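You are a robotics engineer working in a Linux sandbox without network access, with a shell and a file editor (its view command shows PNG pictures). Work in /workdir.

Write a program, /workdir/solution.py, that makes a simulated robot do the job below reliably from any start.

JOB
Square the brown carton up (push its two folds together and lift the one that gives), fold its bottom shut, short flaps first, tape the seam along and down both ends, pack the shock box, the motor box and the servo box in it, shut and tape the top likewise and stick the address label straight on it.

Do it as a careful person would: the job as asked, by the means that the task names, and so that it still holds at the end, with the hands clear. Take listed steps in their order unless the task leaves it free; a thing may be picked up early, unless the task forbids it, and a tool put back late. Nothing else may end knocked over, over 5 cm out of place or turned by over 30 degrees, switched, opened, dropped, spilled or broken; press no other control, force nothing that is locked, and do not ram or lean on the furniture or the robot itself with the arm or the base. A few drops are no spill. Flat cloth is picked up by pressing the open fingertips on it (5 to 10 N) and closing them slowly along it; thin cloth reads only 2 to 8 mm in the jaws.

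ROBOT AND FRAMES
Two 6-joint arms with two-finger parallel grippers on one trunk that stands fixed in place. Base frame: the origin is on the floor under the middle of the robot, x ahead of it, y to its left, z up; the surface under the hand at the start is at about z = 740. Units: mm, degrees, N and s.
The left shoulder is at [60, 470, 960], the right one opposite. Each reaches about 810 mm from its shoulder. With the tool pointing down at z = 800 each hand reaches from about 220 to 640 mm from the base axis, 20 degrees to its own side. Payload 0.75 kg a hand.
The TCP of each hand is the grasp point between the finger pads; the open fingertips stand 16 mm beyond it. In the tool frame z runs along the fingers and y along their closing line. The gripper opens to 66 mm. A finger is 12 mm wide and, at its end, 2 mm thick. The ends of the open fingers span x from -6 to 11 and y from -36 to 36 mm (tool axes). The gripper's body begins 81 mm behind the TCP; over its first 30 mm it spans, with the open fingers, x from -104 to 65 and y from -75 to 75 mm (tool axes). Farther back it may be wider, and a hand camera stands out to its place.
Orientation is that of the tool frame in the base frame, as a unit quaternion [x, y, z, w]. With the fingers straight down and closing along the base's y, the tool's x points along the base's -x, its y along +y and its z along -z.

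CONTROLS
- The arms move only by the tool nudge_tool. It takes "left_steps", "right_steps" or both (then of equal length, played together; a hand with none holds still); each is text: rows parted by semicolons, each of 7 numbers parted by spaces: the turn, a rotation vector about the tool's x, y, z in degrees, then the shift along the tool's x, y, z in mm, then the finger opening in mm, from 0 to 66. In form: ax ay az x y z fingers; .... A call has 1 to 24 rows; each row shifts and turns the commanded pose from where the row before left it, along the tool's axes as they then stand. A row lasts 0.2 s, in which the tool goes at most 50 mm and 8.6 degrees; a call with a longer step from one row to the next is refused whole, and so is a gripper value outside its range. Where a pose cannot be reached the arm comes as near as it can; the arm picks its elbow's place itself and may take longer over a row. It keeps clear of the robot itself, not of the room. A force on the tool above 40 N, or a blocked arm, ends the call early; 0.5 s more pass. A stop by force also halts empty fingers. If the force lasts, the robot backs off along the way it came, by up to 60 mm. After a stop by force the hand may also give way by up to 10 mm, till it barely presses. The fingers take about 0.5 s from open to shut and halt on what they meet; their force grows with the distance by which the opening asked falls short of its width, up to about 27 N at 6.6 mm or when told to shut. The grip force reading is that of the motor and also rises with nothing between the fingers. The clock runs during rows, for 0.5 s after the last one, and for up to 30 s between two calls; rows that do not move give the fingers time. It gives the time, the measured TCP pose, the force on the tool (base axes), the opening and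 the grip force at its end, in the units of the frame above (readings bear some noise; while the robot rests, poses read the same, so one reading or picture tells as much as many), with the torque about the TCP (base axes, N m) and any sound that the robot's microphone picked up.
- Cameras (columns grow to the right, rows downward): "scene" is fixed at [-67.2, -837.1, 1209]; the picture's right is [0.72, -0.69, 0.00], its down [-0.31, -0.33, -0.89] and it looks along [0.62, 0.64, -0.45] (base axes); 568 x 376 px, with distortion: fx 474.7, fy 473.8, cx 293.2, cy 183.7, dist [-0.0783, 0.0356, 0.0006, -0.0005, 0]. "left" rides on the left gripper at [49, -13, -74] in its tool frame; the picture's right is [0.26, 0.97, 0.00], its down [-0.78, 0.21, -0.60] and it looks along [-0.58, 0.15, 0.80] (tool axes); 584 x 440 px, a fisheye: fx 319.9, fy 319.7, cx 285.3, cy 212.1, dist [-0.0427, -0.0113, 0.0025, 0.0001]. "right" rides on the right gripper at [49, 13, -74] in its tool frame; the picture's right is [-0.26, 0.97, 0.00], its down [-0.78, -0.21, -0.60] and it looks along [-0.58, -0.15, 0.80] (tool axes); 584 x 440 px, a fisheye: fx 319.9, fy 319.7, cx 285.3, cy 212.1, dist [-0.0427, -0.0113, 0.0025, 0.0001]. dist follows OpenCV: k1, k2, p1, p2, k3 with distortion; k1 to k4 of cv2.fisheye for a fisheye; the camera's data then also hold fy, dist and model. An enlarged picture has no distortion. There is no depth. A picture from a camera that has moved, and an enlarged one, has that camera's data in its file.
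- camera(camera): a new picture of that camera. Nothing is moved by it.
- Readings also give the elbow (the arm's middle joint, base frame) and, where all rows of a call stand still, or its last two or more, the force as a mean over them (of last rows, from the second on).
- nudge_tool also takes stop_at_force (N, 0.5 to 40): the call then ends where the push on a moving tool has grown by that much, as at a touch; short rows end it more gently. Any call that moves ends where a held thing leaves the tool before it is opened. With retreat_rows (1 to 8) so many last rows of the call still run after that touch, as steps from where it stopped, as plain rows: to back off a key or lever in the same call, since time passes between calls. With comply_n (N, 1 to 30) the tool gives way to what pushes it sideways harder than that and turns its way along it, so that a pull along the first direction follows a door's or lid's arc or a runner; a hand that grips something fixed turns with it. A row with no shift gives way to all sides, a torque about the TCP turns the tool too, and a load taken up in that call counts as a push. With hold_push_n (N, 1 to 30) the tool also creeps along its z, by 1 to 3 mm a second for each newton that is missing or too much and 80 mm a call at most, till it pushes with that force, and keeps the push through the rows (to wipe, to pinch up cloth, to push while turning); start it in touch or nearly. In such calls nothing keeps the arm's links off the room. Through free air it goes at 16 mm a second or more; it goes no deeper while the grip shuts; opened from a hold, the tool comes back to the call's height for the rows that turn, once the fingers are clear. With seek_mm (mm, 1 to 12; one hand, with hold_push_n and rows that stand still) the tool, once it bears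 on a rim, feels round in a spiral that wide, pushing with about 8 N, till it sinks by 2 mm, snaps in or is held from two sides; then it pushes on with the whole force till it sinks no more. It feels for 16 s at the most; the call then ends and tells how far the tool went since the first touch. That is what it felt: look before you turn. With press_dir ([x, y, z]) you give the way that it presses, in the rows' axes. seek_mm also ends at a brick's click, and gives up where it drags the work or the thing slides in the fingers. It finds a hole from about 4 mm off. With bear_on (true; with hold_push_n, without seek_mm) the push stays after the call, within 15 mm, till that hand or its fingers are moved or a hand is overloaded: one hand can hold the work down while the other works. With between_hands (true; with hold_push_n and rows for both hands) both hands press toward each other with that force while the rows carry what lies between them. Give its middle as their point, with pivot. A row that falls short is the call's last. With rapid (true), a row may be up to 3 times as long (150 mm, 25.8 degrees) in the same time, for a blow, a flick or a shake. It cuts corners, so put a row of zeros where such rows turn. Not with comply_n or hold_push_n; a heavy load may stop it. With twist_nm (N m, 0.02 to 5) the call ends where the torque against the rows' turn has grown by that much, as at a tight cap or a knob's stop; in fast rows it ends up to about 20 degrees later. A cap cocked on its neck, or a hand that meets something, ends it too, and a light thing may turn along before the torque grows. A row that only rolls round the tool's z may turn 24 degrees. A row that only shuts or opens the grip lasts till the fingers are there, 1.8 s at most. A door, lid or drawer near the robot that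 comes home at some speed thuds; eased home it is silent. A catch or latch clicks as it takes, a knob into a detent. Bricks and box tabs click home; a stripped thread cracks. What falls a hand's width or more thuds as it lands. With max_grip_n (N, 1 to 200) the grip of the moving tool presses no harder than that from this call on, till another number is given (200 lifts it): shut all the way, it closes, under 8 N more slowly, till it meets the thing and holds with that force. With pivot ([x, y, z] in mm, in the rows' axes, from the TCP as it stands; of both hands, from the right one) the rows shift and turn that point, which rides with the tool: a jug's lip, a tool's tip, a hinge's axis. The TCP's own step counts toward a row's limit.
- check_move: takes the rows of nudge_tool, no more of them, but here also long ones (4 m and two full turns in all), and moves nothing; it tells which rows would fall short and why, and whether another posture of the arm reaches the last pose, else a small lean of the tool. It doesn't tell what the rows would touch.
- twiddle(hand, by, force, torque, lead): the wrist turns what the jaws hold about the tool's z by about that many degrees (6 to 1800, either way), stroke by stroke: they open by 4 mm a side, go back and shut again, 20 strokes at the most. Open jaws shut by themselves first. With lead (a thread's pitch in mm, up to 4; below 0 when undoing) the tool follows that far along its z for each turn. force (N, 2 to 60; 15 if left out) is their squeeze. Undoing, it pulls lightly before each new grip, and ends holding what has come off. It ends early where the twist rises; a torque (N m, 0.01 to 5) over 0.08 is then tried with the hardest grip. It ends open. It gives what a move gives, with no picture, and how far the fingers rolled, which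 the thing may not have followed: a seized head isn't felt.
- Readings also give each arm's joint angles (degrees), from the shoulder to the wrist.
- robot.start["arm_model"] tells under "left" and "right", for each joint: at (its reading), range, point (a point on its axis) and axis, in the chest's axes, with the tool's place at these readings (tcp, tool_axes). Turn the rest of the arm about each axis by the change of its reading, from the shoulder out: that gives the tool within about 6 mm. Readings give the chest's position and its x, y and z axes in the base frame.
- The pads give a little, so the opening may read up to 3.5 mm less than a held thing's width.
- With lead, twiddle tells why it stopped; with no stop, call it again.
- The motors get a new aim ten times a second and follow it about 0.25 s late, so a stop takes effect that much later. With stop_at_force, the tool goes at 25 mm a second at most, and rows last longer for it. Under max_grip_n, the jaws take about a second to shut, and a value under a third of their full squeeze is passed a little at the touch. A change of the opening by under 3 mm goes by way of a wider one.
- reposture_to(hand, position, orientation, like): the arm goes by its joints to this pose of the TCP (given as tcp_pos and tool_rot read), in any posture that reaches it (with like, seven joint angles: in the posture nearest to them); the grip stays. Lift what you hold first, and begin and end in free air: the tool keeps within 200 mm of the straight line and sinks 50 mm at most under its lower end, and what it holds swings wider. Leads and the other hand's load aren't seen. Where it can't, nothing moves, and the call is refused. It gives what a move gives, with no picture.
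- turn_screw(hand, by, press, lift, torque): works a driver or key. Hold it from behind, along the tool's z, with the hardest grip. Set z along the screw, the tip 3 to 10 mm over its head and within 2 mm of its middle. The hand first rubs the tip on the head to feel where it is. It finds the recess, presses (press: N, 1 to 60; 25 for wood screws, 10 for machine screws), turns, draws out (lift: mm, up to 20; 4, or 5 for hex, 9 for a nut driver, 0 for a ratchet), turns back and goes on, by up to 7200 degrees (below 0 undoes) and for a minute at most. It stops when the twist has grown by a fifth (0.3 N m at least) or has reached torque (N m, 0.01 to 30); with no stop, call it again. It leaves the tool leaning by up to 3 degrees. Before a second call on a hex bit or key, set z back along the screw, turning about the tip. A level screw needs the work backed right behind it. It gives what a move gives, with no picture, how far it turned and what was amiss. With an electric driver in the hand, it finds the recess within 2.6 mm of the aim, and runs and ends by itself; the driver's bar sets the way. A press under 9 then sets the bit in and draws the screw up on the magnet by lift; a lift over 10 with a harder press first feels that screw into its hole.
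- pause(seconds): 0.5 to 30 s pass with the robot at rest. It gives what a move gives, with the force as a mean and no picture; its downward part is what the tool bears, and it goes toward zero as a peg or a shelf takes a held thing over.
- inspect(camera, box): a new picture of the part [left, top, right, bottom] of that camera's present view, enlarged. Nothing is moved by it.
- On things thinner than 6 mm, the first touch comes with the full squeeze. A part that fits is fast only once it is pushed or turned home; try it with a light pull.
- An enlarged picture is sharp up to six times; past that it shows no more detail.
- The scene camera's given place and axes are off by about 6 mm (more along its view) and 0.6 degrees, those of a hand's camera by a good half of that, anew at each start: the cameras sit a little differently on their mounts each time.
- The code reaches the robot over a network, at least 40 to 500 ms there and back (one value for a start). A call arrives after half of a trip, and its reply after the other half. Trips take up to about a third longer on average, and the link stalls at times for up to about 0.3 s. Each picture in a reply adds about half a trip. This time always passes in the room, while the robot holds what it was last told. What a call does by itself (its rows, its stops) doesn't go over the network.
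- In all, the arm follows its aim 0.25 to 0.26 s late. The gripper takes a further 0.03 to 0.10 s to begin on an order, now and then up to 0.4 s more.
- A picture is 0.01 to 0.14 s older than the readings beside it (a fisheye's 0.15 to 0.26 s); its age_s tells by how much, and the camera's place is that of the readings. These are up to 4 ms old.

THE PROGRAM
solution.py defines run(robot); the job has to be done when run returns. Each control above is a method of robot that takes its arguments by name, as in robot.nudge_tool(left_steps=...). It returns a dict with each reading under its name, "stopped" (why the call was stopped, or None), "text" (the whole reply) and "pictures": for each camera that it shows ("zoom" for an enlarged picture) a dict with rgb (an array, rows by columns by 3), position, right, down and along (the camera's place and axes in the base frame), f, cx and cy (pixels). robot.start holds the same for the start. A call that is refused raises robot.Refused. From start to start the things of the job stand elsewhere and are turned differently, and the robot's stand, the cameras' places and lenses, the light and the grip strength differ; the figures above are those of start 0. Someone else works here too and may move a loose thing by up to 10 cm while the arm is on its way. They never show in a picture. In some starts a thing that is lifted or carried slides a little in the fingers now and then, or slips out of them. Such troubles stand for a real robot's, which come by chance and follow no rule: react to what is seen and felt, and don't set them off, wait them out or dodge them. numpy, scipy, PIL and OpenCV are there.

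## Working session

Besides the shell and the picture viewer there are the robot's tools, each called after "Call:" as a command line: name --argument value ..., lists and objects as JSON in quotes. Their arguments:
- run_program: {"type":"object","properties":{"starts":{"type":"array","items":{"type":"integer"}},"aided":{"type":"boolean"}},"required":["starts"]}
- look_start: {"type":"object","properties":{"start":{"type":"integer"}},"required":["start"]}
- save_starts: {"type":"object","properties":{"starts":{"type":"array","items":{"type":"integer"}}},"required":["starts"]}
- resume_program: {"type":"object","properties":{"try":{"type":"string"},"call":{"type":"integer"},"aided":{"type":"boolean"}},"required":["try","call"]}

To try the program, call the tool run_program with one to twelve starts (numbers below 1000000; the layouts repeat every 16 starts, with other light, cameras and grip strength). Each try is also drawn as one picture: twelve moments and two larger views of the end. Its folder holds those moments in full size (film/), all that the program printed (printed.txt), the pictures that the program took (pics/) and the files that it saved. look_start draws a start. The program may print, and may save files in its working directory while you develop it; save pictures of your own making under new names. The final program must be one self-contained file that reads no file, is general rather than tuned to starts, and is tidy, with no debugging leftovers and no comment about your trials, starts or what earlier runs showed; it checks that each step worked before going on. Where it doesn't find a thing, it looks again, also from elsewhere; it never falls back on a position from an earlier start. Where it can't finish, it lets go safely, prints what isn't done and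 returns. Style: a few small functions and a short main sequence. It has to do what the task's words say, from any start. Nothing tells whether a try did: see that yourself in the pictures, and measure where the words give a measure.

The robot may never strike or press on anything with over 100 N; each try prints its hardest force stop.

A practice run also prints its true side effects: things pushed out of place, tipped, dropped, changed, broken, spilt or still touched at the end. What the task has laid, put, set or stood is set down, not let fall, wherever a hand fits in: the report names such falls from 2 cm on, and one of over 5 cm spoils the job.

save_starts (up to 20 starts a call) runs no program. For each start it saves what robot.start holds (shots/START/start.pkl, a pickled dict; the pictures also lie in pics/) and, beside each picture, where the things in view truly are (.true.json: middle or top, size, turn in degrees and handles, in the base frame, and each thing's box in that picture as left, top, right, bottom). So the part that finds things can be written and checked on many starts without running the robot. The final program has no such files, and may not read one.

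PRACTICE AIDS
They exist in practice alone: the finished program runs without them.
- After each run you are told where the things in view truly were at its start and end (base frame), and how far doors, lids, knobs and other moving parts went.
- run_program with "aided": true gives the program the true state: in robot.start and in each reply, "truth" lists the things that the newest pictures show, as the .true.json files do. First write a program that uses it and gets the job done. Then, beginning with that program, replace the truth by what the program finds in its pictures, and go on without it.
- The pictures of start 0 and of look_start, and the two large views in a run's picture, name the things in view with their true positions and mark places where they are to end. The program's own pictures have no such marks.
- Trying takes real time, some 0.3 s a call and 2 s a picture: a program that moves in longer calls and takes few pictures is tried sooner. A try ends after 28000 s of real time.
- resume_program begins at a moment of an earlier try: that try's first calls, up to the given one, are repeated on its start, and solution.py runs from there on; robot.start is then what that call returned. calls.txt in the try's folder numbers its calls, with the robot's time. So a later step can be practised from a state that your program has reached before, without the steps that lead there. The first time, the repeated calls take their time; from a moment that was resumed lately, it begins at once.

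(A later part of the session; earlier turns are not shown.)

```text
Could not tape the bottom at attempt 1: the tape has a gap
The carton is packed, taped and labelled.

start 11207: the program ran to its end; ended at 1348 s after 504 calls; force stops 0; side effects: none; picture: runs/078_start11207/film.png
truly, at the start (base frame, mm): brown carton middle [464.0, -270.0, 742.0], turned -45.0 degrees; shock box middle [330.0, 169.0, 758.0], turned 78.0 degrees; brown carton inside top [433.0, -301.0, 818.0], turned -45.0 degrees; motor box middle [421.0, 211.0, 767.0], turned 78.0 degrees; servo box middle [397.0, 97.0, 762.0], turned 78.0 degrees; address label middle [593.0, -30.0, 815.0], turned -87.0 degrees; brown carton left bottom flap middle [383.0, -308.0, 748.0], turned to 0.0 degrees (shut 90.0, open 0.0); brown carton front bottom flap middle [401.0, -332.0, 742.0], turned to 0.0 degrees (shut 90.0, open 0.0); brown carton left wall middle [443.0, -248.0, 748.0], turned to 2.0 degrees (shut 90.0, open 0.0); spares board middle [374.0, 170.0, 743.0], turned 78.0 degrees; brown carton back bottom flap middle [506.0, -439.0, 751.0], turned to 0.0 degrees (shut 90.0, open 0.0); brown carton left top flap middle [504.0, -189.0, 748.0], turned to 0.0 degrees (shut 90.0, open 0.0); brown carton front top flap middle [528.0, -208.0, 742.0], turned to 0.0 degrees (shut 90.0, open 0.0); brown carton back wall middle [569.0, -377.0, 751.0], turned to 178.0 degrees (shut 90.0, open 0.0); red tape gun middle [449.0, -562.0, 769.0], turned -3.0 degrees; label feeder middle [618.0, -29.0, 777.0], turned -87.0 degrees
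truly, at the end (base frame, mm): brown carton middle [441.0, -195.0, 792.0], turned -62.0 degrees; address label middle [392.0, -218.0, 845.0], turned -153.0 degrees; brown carton left top flap middle [342.0, -172.0, 839.0], turned to 90.0 degrees (shut 90.0, open 0.0); brown carton right top flap middle [405.0, -294.0, 838.0], turned to 91.7 degrees (shut 90.0, open 0.0); brown carton left wall middle [323.0, -139.0, 792.0], turned to 88.6 degrees (shut 90.0, open 0.0); brown carton right wall middle [424.0, -327.0, 792.0], turned to 88.6 degrees (shut 90.0, open 0.0); brown carton front top flap middle [407.0, -213.0, 843.0], turned to 90.3 degrees (shut 90.0, open 0.0); red tape gun middle [453.0, -557.0, 769.0], turned 3.0 degrees; brown carton back top flap middle [340.0, -252.0, 843.0], turned to 89.8 degrees (shut 90.0, open 0.0); brown carton back wall middle [307.0, -270.0, 792.0], turned to 91.4 degrees (shut 90.0, open 0.0); spares board middle [374.0, 170.0, 743.0], turned 78.0 degrees; brown carton front bottom flap middle [407.0, -213.0, 742.0], turned to 90.0 degrees (shut 90.0, open 0.0); label feeder middle [618.0, -29.0, 777.0], turned -87.0 degrees
truly, parts that move: brown carton left bottom flap turns from 90 (shut) to 0 (open) degrees: 0 at the start, 0 to 157.1 on the way, 89.7 at the end; brown carton front bottom flap turns from 90 (shut) to 0 (open) degrees: 0 at the start, -2.3 to 90.4 on the way, 90 at the end; brown carton left wall turns from 90 (shut) to 0 (open) degrees: 2 at the start, 2 to 135 on the way, 88.6 at the end; brown carton back bottom flap turns from 90 (shut) to 0 (open) degrees: 0 at the start, -54.9 to 90.4 on the way, 90 at the end; brown carton left top flap turns from 90 (shut) to 0 (open) degrees: 0 at the start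, -74.3 to 141.3 on the way, 90 at the end; brown carton front top flap turns from 90 (shut) to 0 (open) degrees: 0 at the start, -112.7 to 90.4 on the way, 90.3 at the end; brown carton back wall turns from 90 (shut) to 0 (open) degrees: 178 at the start, 45 to 178 on the way, 91.4 at the end; brown carton back top flap turns from 90 (shut) to 0 (open) degrees: 0 at the start, -21.2 to 90.4 on the way, 89.8 at the end
Could not pack the motor box at attempt 1: the right hand does not hold the motor box
The carton is packed, taped and labelled.

start 11204: the program ran to its end; ended at 1315 s after 508 calls; force stops 0; side effects: none; picture: runs/078_start11204/film.png
truly, at the start (base frame, mm): brown carton middle [354.0, -149.0, 742.0], turned -85.0 degrees; shock box middle [294.0, 186.0, 758.0], turned 70.0 degrees; brown carton inside top [310.0, -153.0, 818.0], turned -85.0 degrees; motor box middle [390.0, 214.0, 767.0], turned 70.0 degrees; servo box middle [349.0, 106.0, 762.0], turned 70.0 degrees; address label middle [518.0, 12.0, 815.0], turned -84.0 degrees; brown carton left wall middle [352.0, -119.0, 748.0], turned to 2.0 degrees (shut 90.0, open 0.0); brown carton left bottom flap middle [267.0, -126.0, 748.0], turned to 0.0 degrees (shut 90.0, open 0.0); brown carton front bottom flap middle [266.0, -157.0, 742.0], turned to 0.0 degrees (shut 90.0, open 0.0); brown carton left top flap middle [436.0, -112.0, 748.0], turned to 0.0 degrees (shut 90.0, open 0.0); brown carton front top flap middle [443.0, -142.0, 742.0], turned to 0.0 degrees (shut 90.0, open 0.0); spares board middle [337.0, 181.0, 743.0], turned 70.0 degrees; brown carton back wall middle [367.0, -299.0, 751.0], turned to 178.0 degrees (shut 90.0, open 0.0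); brown carton back bottom flap middle [278.0, -306.0, 751.0], turned to 0.0 degrees (shut 90.0, open 0.0); brown carton back top flap middle [455.0, -291.0, 751.0], turned to 0.0 degrees (shut 90.0, open 0.0); label feeder middle [544.0, 15.0, 777.0], turned -84.0 degrees
truly, at the end (base frame, mm): brown carton middle [439.0, -187.0, 792.0], turned -62.0 degrees; address label middle [395.0, -204.0, 845.0], turned -153.0 degrees; brown carton right top flap middle [403.0, -285.0, 838.0], turned to 91.3 degrees (shut 90.0, open 0.0); brown carton left top flap middle [340.0, -163.0, 839.0], turned to 90.0 degrees (shut 90.0, open 0.0); brown carton right wall middle [421.0, -319.0, 792.0], turned to 88.9 degrees (shut 90.0, open 0.0); red tape gun middle [385.0, -566.0, 769.0], turned 7.0 degrees; brown carton left wall middle [322.0, -129.0, 792.0], turned to 88.9 degrees (shut 90.0, open 0.0); brown carton back top flap middle [338.0, -243.0, 843.0], turned to 89.9 degrees (shut 90.0, open 0.0); brown carton front top flap middle [405.0, -205.0, 843.0], turned to 90.3 degrees (shut 90.0, open 0.0); label feeder middle [544.0, 15.0, 777.0], turned -84.0 degrees; brown carton back wall middle [304.0, -261.0, 792.0], turned to 91.1 degrees (shut 90.0, open 0.0); spares board middle [337.0, 181.0, 743.0], turned 70.0 degrees; orange t-shirt middle [620.0, 234.0, 775.0], its own corners (two of the hem, then the upper outer ends) [[625.0, 315.0, 742.0], [643.0, 239.0, 741.0], [522.0, 218.0, 741.0], [693.0, 295.0, 743.0]], the middle of its top edge [568.0, 142.0, 742.0], 17% lying open
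truly, parts that move: brown carton left wall turns from 90 (shut) to 0 (open) degrees: 2 at the start, 2 to 135 on the way, 88.9 at the end; brown carton left bottom flap turns from 90 (shut) to 0 (open) degrees: 0 at the start, 0 to 156.9 on the way, 89.7 at the end; brown carton front bottom flap turns from 90 (shut) to 0 (open) degrees: 0 at the start, -2.5 to 90.5 on the way, 90 at the end; brown carton left top flap turns from 90 (shut) to 0 (open) degrees: 0 at the start, -71.5 to 141.3 on the way, 90 at the end; brown carton front top flap turns from 90 (shut) to 0 (open) degrees: 0 at the start, -111.6 to 90.4 on the way, 90.3 at the end; brown carton back wall turns from 90 (shut) to 0 (open) degrees: 178 at the start, 45 to 178 on the way, 91.1 at the end; brown carton back bottom flap turns from 90 (shut) to 0 (open) degrees: 0 at the start, -53.4 to 90.6 on the way, 90 at the end; brown carton back top flap turns from 90 (shut) to 0 (open) degrees: 0 at the start, -20.1 to 90.4 on the way, 89.9 at the end
Could not turn the carton over at attempt 1: the carton has not turned with the hands
The carton is packed, taped and labelled.

start 11200: the program ran to its end; ended at 1204 s after 471 calls; force stops 0; side effects: none; picture: runs/078_start11200/film.png
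truly, at the start (base frame, mm): brown carton middle [462.0, -292.0, 742.0], turned -91.0 degrees; shock box middle [380.0, 93.0, 758.0], turned -168.0 degrees; brown carton inside top [417.0, -292.0, 818.0], turned -91.0 degrees; motor box middle [304.0, 158.0, 767.0], turned -168.0 degrees; servo box middle [418.0, 183.0, 762.0], turned -168.0 degrees; address label middle [492.0, -67.0, 815.0], turned -84.0 degrees; brown carton left bottom flap middle [377.0, -261.0, 748.0], turned to 0.0 degrees (shut 90.0, open 0.0); brown carton left wall middle [462.0, -262.0, 748.0], turned to 2.0 degrees (shut 90.0, open 0.0); brown carton front bottom flap middle [373.0, -291.0, 742.0], turned to 0.0 degrees (shut 90.0, open 0.0); spares board middle [361.0, 132.0, 743.0], turned -168.0 degrees; brown carton left top flap middle [547.0, -264.0, 748.0], turned to 0.0 degrees (shut 90.0, open 0.0); brown carton front top flap middle [550.0, -294.0, 742.0], turned to 0.0 degrees (shut 90.0, open 0.0); brown carton back bottom flap middle [371.0, -441.0, 751.0], turned to 0.0 degrees (shut 90.0, open 0.0); label feeder middle [518.0, -64.0, 777.0], turned -84.0 degrees; brown carton back wall middle [459.0, -442.0, 751.0], turned to 178.0 degrees (shut 90.0, open 0.0); brown carton back top flap middle [548.0, -444.0, 751.0], turned to 0.0 degrees (shut 90.0, open 0.0)
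truly, at the end (base frame, mm): brown carton middle [425.0, -231.0, 792.0], turned -64.0 degrees; address label middle [375.0, -249.0, 845.0], turned -155.0 degrees; brown carton left top flap middle [327.0, -205.0, 839.0], turned to 90.0 degrees (shut 90.0, open 0.0); brown carton right top flap middle [387.0, -328.0, 839.0], turned to 90.9 degrees (shut 90.0, open 0.0); brown carton left wall middle [309.0, -171.0, 792.0], turned to 88.7 degrees (shut 90.0, open 0.0); brown carton right wall middle [404.0, -362.0, 792.0], turned to 88.7 degrees (shut 90.0, open 0.0); brown carton front top flap middle [391.0, -248.0, 843.0], turned to 90.3 degrees (shut 90.0, open 0.0); brown carton back top flap middle [323.0, -285.0, 843.0], turned to 89.9 degrees (shut 90.0, open 0.0); red tape gun middle [408.0, -646.0, 769.0], turned 1.0 degrees; label feeder middle [518.0, -64.0, 777.0], turned -84.0 degrees; brown carton back wall middle [289.0, -302.0, 792.0], turned to 91.3 degrees (shut 90.0, open 0.0); spares board middle [361.0, 132.0, 743.0], turned -168.0 degrees; orange t-shirt middle [620.0, 134.0, 775.0], its own corners (two of the hem, then the upper outer ends) [[625.0, 215.0, 742.0], [643.0, 139.0, 741.0], [522.0, 118.0, 741.0], [693.0, 195.0, 743.0]], the middle of its top edge [568.0, 42.0, 742.0], 17% lying open
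truly, parts that move: brown carton left bottom flap turns from 90 (shut) to 0 (open) degrees: 0 at the start, 0 to 156.2 on the way, 89.7 at the end; brown carton left wall turns from 90 (shut) to 0 (open) degrees: 2 at the start, 2 to 135 on the way, 88.7 at the end; brown carton front bottom flap turns from 90 (shut) to 0 (open) degrees: 0 at the start, -2.8 to 90.4 on the way, 90 at the end; brown carton left top flap turns from 90 (shut) to 0 (open) degrees: 0 at the start, -73.8 to 141.2 on the way, 90 at the end; brown carton front top flap turns from 90 (shut) to 0 (open) degrees: 0 at the start, -112.2 to 90.4 on the way, 90.3 at the end; brown carton back bottom flap turns from 90 (shut) to 0 (open) degrees: 0 at the start, -53.1 to 90.3 on the way, 90 at the end; brown carton back wall turns from 90 (shut) to 0 (open) degrees: 178 at the start, 45 to 178 on the way, 91.3 at the end; brown carton back top flap turns from 90 (shut) to 0 (open) degrees: 0 at the start, -20.9 to 90.4 on the way, 89.9 at the end
The carton is packed, taped and labelled.

start 11209: the program ran to its end; ended at 1569 s after 539 calls; force stops 0; side effects: none; picture: runs/078_start11209/film.png
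truly, at the start (base frame, mm): brown carton middle [398.0, -119.0, 742.0], turned -89.0 degrees; shock box middle [346.0, 209.0, 758.0], turned 100.0 degrees; brown carton inside top [353.0, -120.0, 818.0], turned -89.0 degrees; motor box middle [415.0, 282.0, 767.0], turned 100.0 degrees; servo box middle [435.0, 168.0, 762.0], turned 100.0 degrees; address label middle [581.0, 99.0, 815.0], turned -93.0 degrees; spares board middle [386.0, 226.0, 743.0], turned 100.0 degrees; brown carton left bottom flap middle [312.0, -91.0, 748.0], turned to 0.0 degrees (shut 90.0, open 0.0); brown carton front bottom flap middle [309.0, -121.0, 742.0], turned to 0.0 degrees (shut 90.0, open 0.0); brown carton left wall middle [397.0, -89.0, 748.0], turned to 2.0 degrees (shut 90.0, open 0.0); brown carton back bottom flap middle [312.0, -271.0, 751.0], turned to 0.0 degrees (shut 90.0, open 0.0); brown carton back wall middle [401.0, -269.0, 751.0], turned to 178.0 degrees (shut 90.0, open 0.0); label feeder middle [607.0, 98.0, 777.0], turned -93.0 degrees; brown carton left top flap middle [482.0, -88.0, 748.0], turned to 0.0 degrees (shut 90.0, open 0.0); brown carton front top flap middle [486.0, -118.0, 742.0], turned to 0.0 degrees (shut 90.0, open 0.0); brown carton back top flap middle [490.0, -267.0, 751.0], turned to 0.0 degrees (shut 90.0, open 0.0)
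truly, at the end (base frame, mm): brown carton middle [433.0, -170.0, 792.0], turned -59.0 degrees; address label middle [387.0, -195.0, 846.0], turned -150.0 degrees; brown carton left top flap middle [333.0, -151.0, 839.0], turned to 90.0 degrees (shut 90.0, open 0.0); brown carton right top flap middle [402.0, -270.0, 838.0], turned to 91.8 degrees (shut 90.0, open 0.0); red tape gun middle [441.0, -461.0, 769.0], turned 4.0 degrees; brown carton left wall middle [313.0, -119.0, 792.0], turned to 88.7 degrees (shut 90.0, open 0.0); brown carton right wall middle [422.0, -303.0, 792.0], turned to 88.7 degrees (shut 90.0, open 0.0); brown carton front top flap middle [400.0, -190.0, 843.0], turned to 90.3 degrees (shut 90.0, open 0.0); brown carton back top flap middle [335.0, -232.0, 843.0], turned to 89.9 degrees (shut 90.0, open 0.0); brown carton back wall middle [302.0, -251.0, 792.0], turned to 91.3 degrees (shut 90.0, open 0.0); spares board middle [386.0, 226.0, 743.0], turned 100.0 degrees; label feeder middle [607.0, 98.0, 777.0], turned -93.0 degrees
truly, parts that move: brown carton left bottom flap turns from 90 (shut) to 0 (open) degrees: 0 at the start, 0 to 159.9 on the way, 89.7 at the end; brown carton front bottom flap turns from 90 (shut) to 0 (open) degrees: 0 at the start, -2.1 to 90.5 on the way, 90 at the end; brown carton left wall turns from 90 (shut) to 0 (open) degrees: 2 at the start, 2 to 135 on the way, 88.7 at the end; brown carton back bottom flap turns from 90 (shut) to 0 (open) degrees: 0 at the start, -56.1 to 90.4 on the way, 90 at the end; brown carton back wall turns from 90 (shut) to 0 (open) degrees: 178 at the start, 45 to 178 on the way, 91.3 at the end; brown carton left top flap turns from 90 (shut) to 0 (open) degrees: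 0 at the start, -94.3 to 141.1 on the way, 90 at the end; brown carton front top flap turns from 90 (shut) to 0 (open) degrees: 0 at the start, -113.5 to 90.4 on the way, 90.3 at the end; brown carton back top flap turns from 90 (shut) to 0 (open) degrees: 0 at the start, -21 to 90.4 on the way, 89.9 at the end
Could not pack the servo box at attempt 1: the right hand does not hold the servo box
Could not pack the servo box at attempt 2: stopped in row 4 (right hand): the held thing left the tool; the commanded pose is now the measured one
The carton is packed, taped and labelled.

start 11203: the program ran to its end; ended at 1598 s after 571 calls; force stops 0; side effects: none; picture: runs/078_start11203/film.png
truly, at the start (base frame, mm): brown carton middle [430.0, -216.0, 742.0], turned -72.0 degrees; shock box middle [395.0, 44.0, 758.0], turned 92.0 degrees; brown carton inside top [388.0, -230.0, 818.0], turned -72.0 degrees; motor box middle [473.0, 106.0, 767.0], turned 92.0 degrees; servo box middle [477.0, -9.0, 762.0], turned 92.0 degrees; address label middle [608.0, -36.0, 815.0], turned -120.0 degrees; brown carton left bottom flap middle [340.0, -213.0, 748.0], turned to 0.0 degrees (shut 90.0, open 0.0); brown carton front bottom flap middle [346.0, -243.0, 742.0], turned to 0.0 degrees (shut 90.0, open 0.0); brown carton left wall middle [421.0, -187.0, 748.0], turned to 2.0 degrees (shut 90.0, open 0.0); brown carton left top flap middle [501.0, -161.0, 748.0], turned to 0.0 degrees (shut 90.0, open 0.0); brown carton back bottom flap middle [392.0, -386.0, 751.0], turned to 0.0 degrees (shut 90.0, open 0.0); spares board middle [436.0, 55.0, 743.0], turned 92.0 degrees; brown carton front top flap middle [515.0, -188.0, 742.0],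 turned to 0.0 degrees (shut 90.0, open 0.0); brown carton back wall middle [477.0, -358.0, 751.0], turned to 178.0 degrees (shut 90.0, open 0.0); brown carton back top flap middle [561.0, -331.0, 751.0], turned to 0.0 degrees (shut 90.0, open 0.0); label feeder middle [631.0, -49.0, 777.0], turned -120.0 degrees
truly, at the end (base frame, mm): brown carton middle [444.0, -240.0, 792.0], turned -64.0 degrees; address label middle [608.0, -36.0, 815.0], turned -120.0 degrees; brown carton left top flap middle [347.0, -214.0, 839.0], turned to 90.0 degrees (shut 90.0, open 0.0); brown carton front top flap middle [410.0, -257.0, 843.0], turned to 90.3 degrees (shut 90.0, open 0.0); brown carton back top flap middle [342.0, -294.0, 843.0], turned to 90.3 degrees (shut 90.0, open 0.0); brown carton left wall middle [329.0, -180.0, 792.0], turned to 88.6 degrees (shut 90.0, open 0.0); brown carton right top flap middle [406.0, -338.0, 838.0], turned to 91.7 degrees (shut 90.0, open 0.0); brown carton back wall middle [308.0, -311.0, 792.0], turned to 91.4 degrees (shut 90.0, open 0.0); brown carton right wall middle [423.0, -372.0, 792.0], turned to 88.6 degrees (shut 90.0, open 0.0); spares board middle [436.0, 55.0, 743.0], turned 92.0 degrees; red tape gun middle [496.0, -605.0, 769.0], turned 0.0 degrees; label feeder middle [631.0, -49.0, 777.0], turned -120.0 degrees
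truly, parts that move: brown carton left bottom flap turns from 90 (shut) to 0 (open) degrees: 0 at the start, 0 to 153.2 on the way, 89.8 at the end; brown carton front bottom flap turns from 90 (shut) to 0 (open) degrees: 0 at the start, -3.2 to 90.4 on the way, 90.1 at the end; brown carton left wall turns from 90 (shut) to 0 (open) degrees: 2 at the start, 2 to 135 on the way, 88.6 at the end; brown carton left top flap turns from 90 (shut) to 0 (open) degrees: 0 at the start, -73.5 to 141.2 on the way, 90 at the end; brown carton back bottom flap turns from 90 (shut) to 0 (open) degrees: 0 at the start, -51.4 to 90.4 on the way, 90.1 at the end; brown carton front top flap turns from 90 (shut) to 0 (open) degrees: 0 at the start, -111.3 to 90.4 on the way, 90.3 at the end; brown carton back wall turns from 90 (shut) to 0 (open) degrees: 178 at the start, 45 to 178 on the way, 91.4 at the end; brown carton back top flap turns from 90 (shut) to 0 (open) degrees: 0 at the start, -19.9 to 90.4 on the way, 90.3 at the end
Could not pack the shock box at attempt 1: stopped in row 5 (right hand): the held thing left the tool; the commanded pose is now the measured one
Could not tape the top at attempt 1: the tape does not take on the seam
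Could not tape the top at attempt 2: the tape does not take on the seam
Could not tape the top at attempt 3: the tape does not take on the right end
Could not tape the top at attempt 4: the tape does not take on the seam
Not done: tape the top; stick the label on

start 11210: the program ran to its end; ended at 1388 s after 504 calls; force stops 0; side effects: none; picture: runs/078_start11210/film.png
truly, at the start (base frame, mm): brown carton middle [432.0, -230.0, 742.0], turned -99.0 degrees; shock box middle [412.0, 207.0, 758.0], turned -92.0 degrees; brown carton inside top [388.0, -223.0, 818.0], turned -99.0 degrees; motor box middle [330.0, 150.0, 767.0], turned -92.0 degrees; servo box middle [334.0, 266.0, 762.0], turned -92.0 degrees; address label middle [536.0, 26.0, 815.0], turned -87.0 degrees; brown carton back wall middle [408.0, -378.0, 751.0], turned to 178.0 degrees (shut 90.0, open 0.0); brown carton back bottom flap middle [321.0, -364.0, 751.0], turned to 0.0 degrees (shut 90.0, open 0.0); brown carton left wall middle [437.0, -201.0, 748.0], turned to 2.0 degrees (shut 90.0, open 0.0); brown carton back top flap middle [496.0, -393.0, 751.0], turned to 0.0 degrees (shut 90.0, open 0.0); brown carton front bottom flap middle [345.0, -216.0, 742.0], turned to 0.0 degrees (shut 90.0, open 0.0); brown carton left bottom flap middle [353.0, -187.0, 748.0], turned to 0.0 degrees (shut 90.0, open 0.0); brown carton front top flap middle [520.0, -245.0, 742.0], turned to 0.0 degrees (shut 90.0, open 0.0); brown carton left top flap middle [521.0, -214.0, 748.0], turned to 0.0 degrees (shut 90.0, open 0.0); spares board middle [370.0, 199.0, 743.0], turned -92.0 degrees; red tape gun middle [437.0, -572.0, 769.0], turned -3.0 degrees
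truly, at the end (base frame, mm): brown carton middle [442.0, -187.0, 792.0], turned -61.0 degrees; address label middle [399.0, -210.0, 845.0], turned -151.0 degrees; brown carton left top flap middle [343.0, -165.0, 839.0], turned to 90.0 degrees (shut 90.0, open 0.0); brown carton right top flap middle [408.0, -286.0, 838.0], turned to 91.7 degrees (shut 90.0, open 0.0); brown carton left wall middle [323.0, -132.0, 792.0], turned to 88.7 degrees (shut 90.0, open 0.0); brown carton right wall middle [427.0, -319.0, 792.0], turned to 88.7 degrees (shut 90.0, open 0.0); red tape gun middle [440.0, -568.0, 769.0], turned 4.0 degrees; brown carton front top flap middle [408.0, -205.0, 843.0], turned to 90.3 degrees (shut 90.0, open 0.0); brown carton back top flap middle [342.0, -246.0, 843.0], turned to 89.8 degrees (shut 90.0, open 0.0); brown carton back wall middle [309.0, -264.0, 792.0], turned to 91.3 degrees (shut 90.0, open 0.0); label feeder middle [562.0, 28.0, 777.0], turned -87.0 degrees; spares board middle [370.0, 199.0, 743.0], turned -92.0 degrees
truly, parts that move: brown carton back wall turns from 90 (shut) to 0 (open) degrees: 178 at the start, 45 to 178 on the way, 91.3 at the end; brown carton back bottom flap turns from 90 (shut) to 0 (open) degrees: 0 at the start, -53.6 to 90.4 on the way, 90 at the end; brown carton left wall turns from 90 (shut) to 0 (open) degrees: 2 at the start, 2 to 135 on the way, 88.7 at the end; brown carton back top flap turns from 90 (shut) to 0 (open) degrees: 0 at the start, -21.1 to 90.4 on the way, 89.8 at the end; brown carton front bottom flap turns from 90 (shut) to 0 (open) degrees: 0 at the start, -2.4 to 90.4 on the way, 90 at the end; brown carton left bottom flap turns from 90 (shut) to 0 (open) degrees: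 0 at the start, 0 to 155.9 on the way, 89.7 at the end; brown carton front top flap turns from 90 (shut) to 0 (open) degrees: 0 at the start, -110.8 to 90.4 on the way, 90.3 at the end; brown carton left top flap turns from 90 (shut) to 0 (open) degrees: 0 at the start, -73.4 to 141.1 on the way, 90 at the end
Could not pack the shock box at attempt 1: stopped in row 4 (left hand): the held thing left the tool; the commanded pose is now the measured one
The carton is packed, taped and labelled.
```

```bash
cd /workdir && sed -n 44,64p src/job.py; sed -n 83,97p src/job.py; sed -n 292,408p src/job.py; ls runs/078_start11215/pics | grep png | tail -22 | tr '\n' ' '; echo; ls runs/078_start11203/pics | grep png | tail -40 | tr '\n' ' '; cat tools/m2.py; head -c 600 runs/078_start11203/calls.txt
```

```text
    def clearance(self, points, but=None):
        least = 1000
        for name in BULK.keys() & self.places.keys() - {but}:
            inside = self.places[name].inverse().at(points)
            least = min(least, *(np.maximum(low - inside, inside - high).max(1).min() for low, high in BULK[name]))
        return least

    def merit(self, arm, path):
        points = np.vstack([pose.at(gripper(pose.gap or 0)) for pose in path])
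        off_trunk, off_table = (points - TRUNK)[:, ::2].max(1).min(), points[:, 2].min() - TABLE
        return min(arm.ease(path), self.clearance(points), off_trunk, off_table, 14)

    def choose(self, arm, paths, enough=14):
        """The first of paths that is clear enough of the joints' ends and of the things around, or else the best."""
        rated = []
        for path in paths:
            rated.append((path, self.merit(arm, path)))
            if rated[-1][1] >= enough:
                break
        return best(rated)[0]

    def survey(self):
        """Calibrate the arms, find the things, and pick a place for the carton where each hand reaches one end."""
        views = self.look_round()
        require(calibrate(self.arms, views, find_flat(views[1::2])[0]) < 1.5, "the hands' views do not agree")
        for name, finder in FINDERS.items():
            numbers, quality = finder(views)
            require(quality > 0.15, f"the {name} is not in sight")
            self.places[name] = placed(*numbers)
        label, gun = self.places["address label"].p, self.places["tape gun"].p
        y = min(label[1] - 200, *(self.places[name].p[1] - 280 for name in BOXES), -225)
        y = max(y, min(gun[1] + 268, -211), -278)
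        self.brink = min(self.places[name].p[0] for name in BOXES) - 45    # the table may end not much nearer
        self.work = placed(np.clip(label[0] - 145, 360, 375), y, 116 + max(y + 250, 0) / 8)

    def find(self, name, arm, roll=0):
def stand_on_end(bench):
    """Turn the tube, which hangs aslant from the right hand, upright and set it down."""
    arm, stand = bench.right, placed(*bench.work.p[:2], 105)
    hand = Pose((7, -80, 71), axes(-Z * cos(10) + Y * sin(10), -X))

    def tipped(a):
        shift = 1.9 * a - 66, 0.2 * a - 18, 125 * cos(a) + 75 * sin(a) + 55 + a * 0.15
        return Pose(stand.p + shift, turn(Z, 105 - a / 6) @ turn(X, -a)) @ hand

    bench.move({arm: [tipped(a) for a in (90, 70, 50, 30, 15, 0)]}, 20)
    bench.move({arm: [stand @ Pose((0, near, 125 + up)) @ hand for near, up in ((62, 38), (35, 24), (0, 6))]}, 8)
    bench.set_down(arm, TABLE + 185)
    bench.check_hold(arm, 1, 4.5, "carton")
    bench.grip(arm, 40)
    bench.move({arm: Pose(arm.goal.p + stand.R @ (0, -26, 70), stand.R @ axes(-Z * cos(6) - Y * sin(6), -X))}, 12)
    bench.carton, bench.flaps = stand + Z * UPSIDE_DOWN, np.array([0, 0, 0, -15.0])
    bench.locate()


# ---------------------------------------------------------------- flaps

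def fork(side, angle, gap, tilt, along):
    """From an end of the carton: the fingers on both faces of a long flap that is folded in by angle."""
    return Pose((0, 75 * side, 3.5), turn(X, angle * side)) @ Pose((along, 0, 52), pointing(0, tilt, 180), gap)


def on_short(angle, out):
    """From an end of the carton: a point on the outer face of the short flap."""
    return turn(Y, angle) @ (-4, 0, out)


def fold_short_flaps(bench):
    """Fold both short flaps in, and crease each well past shut so that it stays down."""
    left, right = bench.arms
    bench.locate()
    if np.linalg.norm(bench.end(left).p[:2] - bench.end(left, bench.work).p[:2]) > 55:
        fetch_carton(bench)
    carton, ends = bench.carton, {arm: bench.end(arm) for arm in bench.arms}

    def poke(arm, angle, out, tilt):
        spot = ends[arm].at(on_short(angle, out)) - carton.R @ Y * 12
        return Pose(spot, carton.R @ turn(X, -10) @ pointing(0, tilt, 90), 0)

    def backing(out, z):
        return Pose(ends[left].at((-3 - out, 12, z)), left.goal.R)

    start = -72 if carton.p[2] == TABLE + UPRIGHT else -36
    arc = (start + 20, 150), (start, 100), (start, 62), (start / 2, 60), (0, 60), (30, 58), (60, 55), (92, 52)
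    paths = {left: bench.choose(left, ([ends[left] @ Pose(on_short(*spot), pointing(skew, tilt, 180), 0)
                                        for spot in arc] for tilt in (50, 58, 66) for skew in (-12, -22))),
             right: [poke(right, *spot, 52 - max(0, spot[0] - 80)) for spot in arc]}
    bench.travel(paths)
    bench.move({arm: path[1:3] for arm, path in paths.items()}, 20)
    bench.move({arm: path[3:5] for arm, path in paths.items()}, 10)
    bench.move({arm: path[5:] for arm, path in paths.items()}, 8, push={left: -7 * Z, right: -5 * Z})
    bench.move({right: [poke(right, 110, 50, 30), poke(right, 130, 48, 15), poke(right, 152, 45, 0)]}, 8,
               push={right: carton.R @ (-5, 0, -5)})
    bench.wait(8)
    bench.move({right: [poke(right, 110, 50, 10), poke(right, 70, 60, 10)]}, 15)
    bench.move({left: [left.goal + Z * 50, backing(30, 40), backing(20, -35), backing(0, -35)]}, 15)
    bench.move({right: [right.goal + Z * 45, poke(left, 30, 70, 40)]})
    arc = (60, 56, 38), (92, 52, 34), (110, 50, 30), (130, 48, 30), (146, 45, 25)
    bench.move({right: [poke(left, *spot) for spot in arc]}, 8, push={right: carton.R @ (5, 0, -5)})
    bench.wait(8)
    bench.move({right: [poke(left, 110, 50, 30), poke(left, 70, 60, 35), poke(left, 45, 140, 35)],
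                left: backing(60, 10)}, 15)
    bench.flaps[::2] = 90
    bench.locate()
    for view, arm in zip(bench.views, (right, left)):
        upright = bench.end(arm).at(block((0,), range(-45, 46, 5), range(40, 66, 5)))
        require(view.sample(view.mask("card"), upright[None]).mean() < 0.85, "a short flap has sprung back")


def pinch_long_flap(bench, side, yaw, angle, tilts=(70, 62, 78), along=30):
    """Pinch a long flap and bring the carton to its place by it. Returns the ways to roll it in and to let go."""
    arm, start = bench.right, bench.flaps[side]
    placed_anew = placed(*bench.work.p[:2], yaw, bench.carton.p[2])
    here, there = bench.end(arm), bench.end(arm, placed_anew)

    def way(tilt):
        gap = 66 if start < 20 else 40
        path = [here @ fork(side, start, gap * part, tilt, along) for part in (1, 0.75, 0.5, 0.3, 0.15, 0, 0)]
        path += [here @ fork(side, start * part, 0, tilt, along) for part in (0.7, 0.35, 0)]
        path += [there @ fork(side, angle * part, 0, tilt, along) for part in (0, 0.25, 0.5, 0.75, 1, 0.8)]
        path += [there @ fork(side, angle * 0.75, 18, tilt, along) @ Pose(-back * Z, gap=18) for back in (0, 68)]
        return [path[0] + (Z * up - path[0].R[:, 2] * 62) for up in (50, 0)] + path

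    path = bench.choose(arm, map(way, tilts))
    bench.travel({arm: path})
    bench.move({arm: path[1:9]}, 18)
    bench.check_hold(arm, 1, 6, "flap")
    bench.move({arm: path[9:13]}, 8, 4)
    bench.carton, bench.flaps[side] = placed_anew, 0
    return path[13:17], path[17:]


def pinch_from_above(bench, yaw, angle):
    return pinch_long_flap(bench, NEAR, yaw, angle, (20, 28, 12), 160)


def fetch_carton(bench):
    """Bring the open carton back to its place."""
    bench.move({bench.right: pinch_from_above(bench, 110, 0)[1]}, 12)
    bench.locate()


def bend_long_flap(bench, side, yaw):
    """Roll a long flap nearly shut and let its crease set. Returns the way to let go."""
    roll, release = pinch_long_flap(bench, side, yaw, 76)
    bench.move({bench.right: roll}, 8, 5, {bench.right: -4 * Z})
    bench.wait(6)
    bench.check_hold(bench.right, 1, 8, "flap")
    bench.flaps[side] = 76
    return release


def straddle_seam(bench, aside=0):
035_left.png 036_right.png 042_left.png 043_right.png 050_right.png 060_right.png 084_right.png 094_right.png 131_left.png 132_right.png 135_left.png 136_right.png 155_left.png 156_right.png 167_left.png 168_right.png 184_left.png 185_right.png 201_left.png 202_right.png 218_left.png 219_right.png 
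307_left.png 308_right.png 312_right.png 315_left.png 316_right.png 322_right.png 334_right.png 338_left.png 350_left.png 351_right.png 357_right.png 369_right.png 373_left.png 385_left.png 386_right.png 392_right.png 403_right.png 408_left.png 409_right.png 426_left.png 427_right.png 436_left.png 437_right.png 446_left.png 455_right.png 458_right.png 470_right.png 473_left.png 498_right.png 501_right.png 513_right.png 516_left.png 541_right.png 544_right.png 555_right.png 558_left.png 588_right.png 592_right.png 603_right.png 606_left.png import sys,glob
from PIL import Image, ImageDraw
d=glob.glob(f'runs/*{sys.argv[1]}')[-1]+'/pics/'
fs=[glob.glob(d+f'{int(n):03}_*.png')[0] for n in sys.argv[2:]]
M=Image.new('RGB',(390*4,294*-(-len(fs)//4)))
for i,f in enumerate(fs):
    t=Image.open(f).resize((390,294),Image.LANCZOS); ImageDraw.Draw(t).text((4,4),f.split('/')[-1],fill='yellow'); M.paste(t,((i%4)*390,(i//4)*294))
M.save('tmp/m.jpg',quality=88)
1 1.2 s pause
2 2.3 s reposture_to
3 3.4 s reposture_to
4 6.1 s nudge_tool
5 7.5 s pause
6 7.9 s camera
7 8.5 s camera
8 14.1 s nudge_tool
9 15.5 s pause
10 15.9 s camera
11 16.5 s camera
12 21.9 s nudge_tool
13 23.2 s pause
14 23.6 s camera
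15 24.2 s camera
16 30.2 s nudge_tool
17 34.8 s nudge_tool
18 36.2 s pause
19 36.5 s camera
20 37.1 s camera
21 43.1 s nudge_tool
22 44.4 s nudge_tool
23 45.8 s pause
24 46.1 s camera
25 46.8 s camera
26 51.0 s nudge_tool
27 52.4 s pause
28 52.8 s camera
29 53.4 s camera
30 59.3 s nudge_tool
31 64.6 s nudge_tool
32 66.0 s pause
33 66.4 s camera
34 67.0 s c
```

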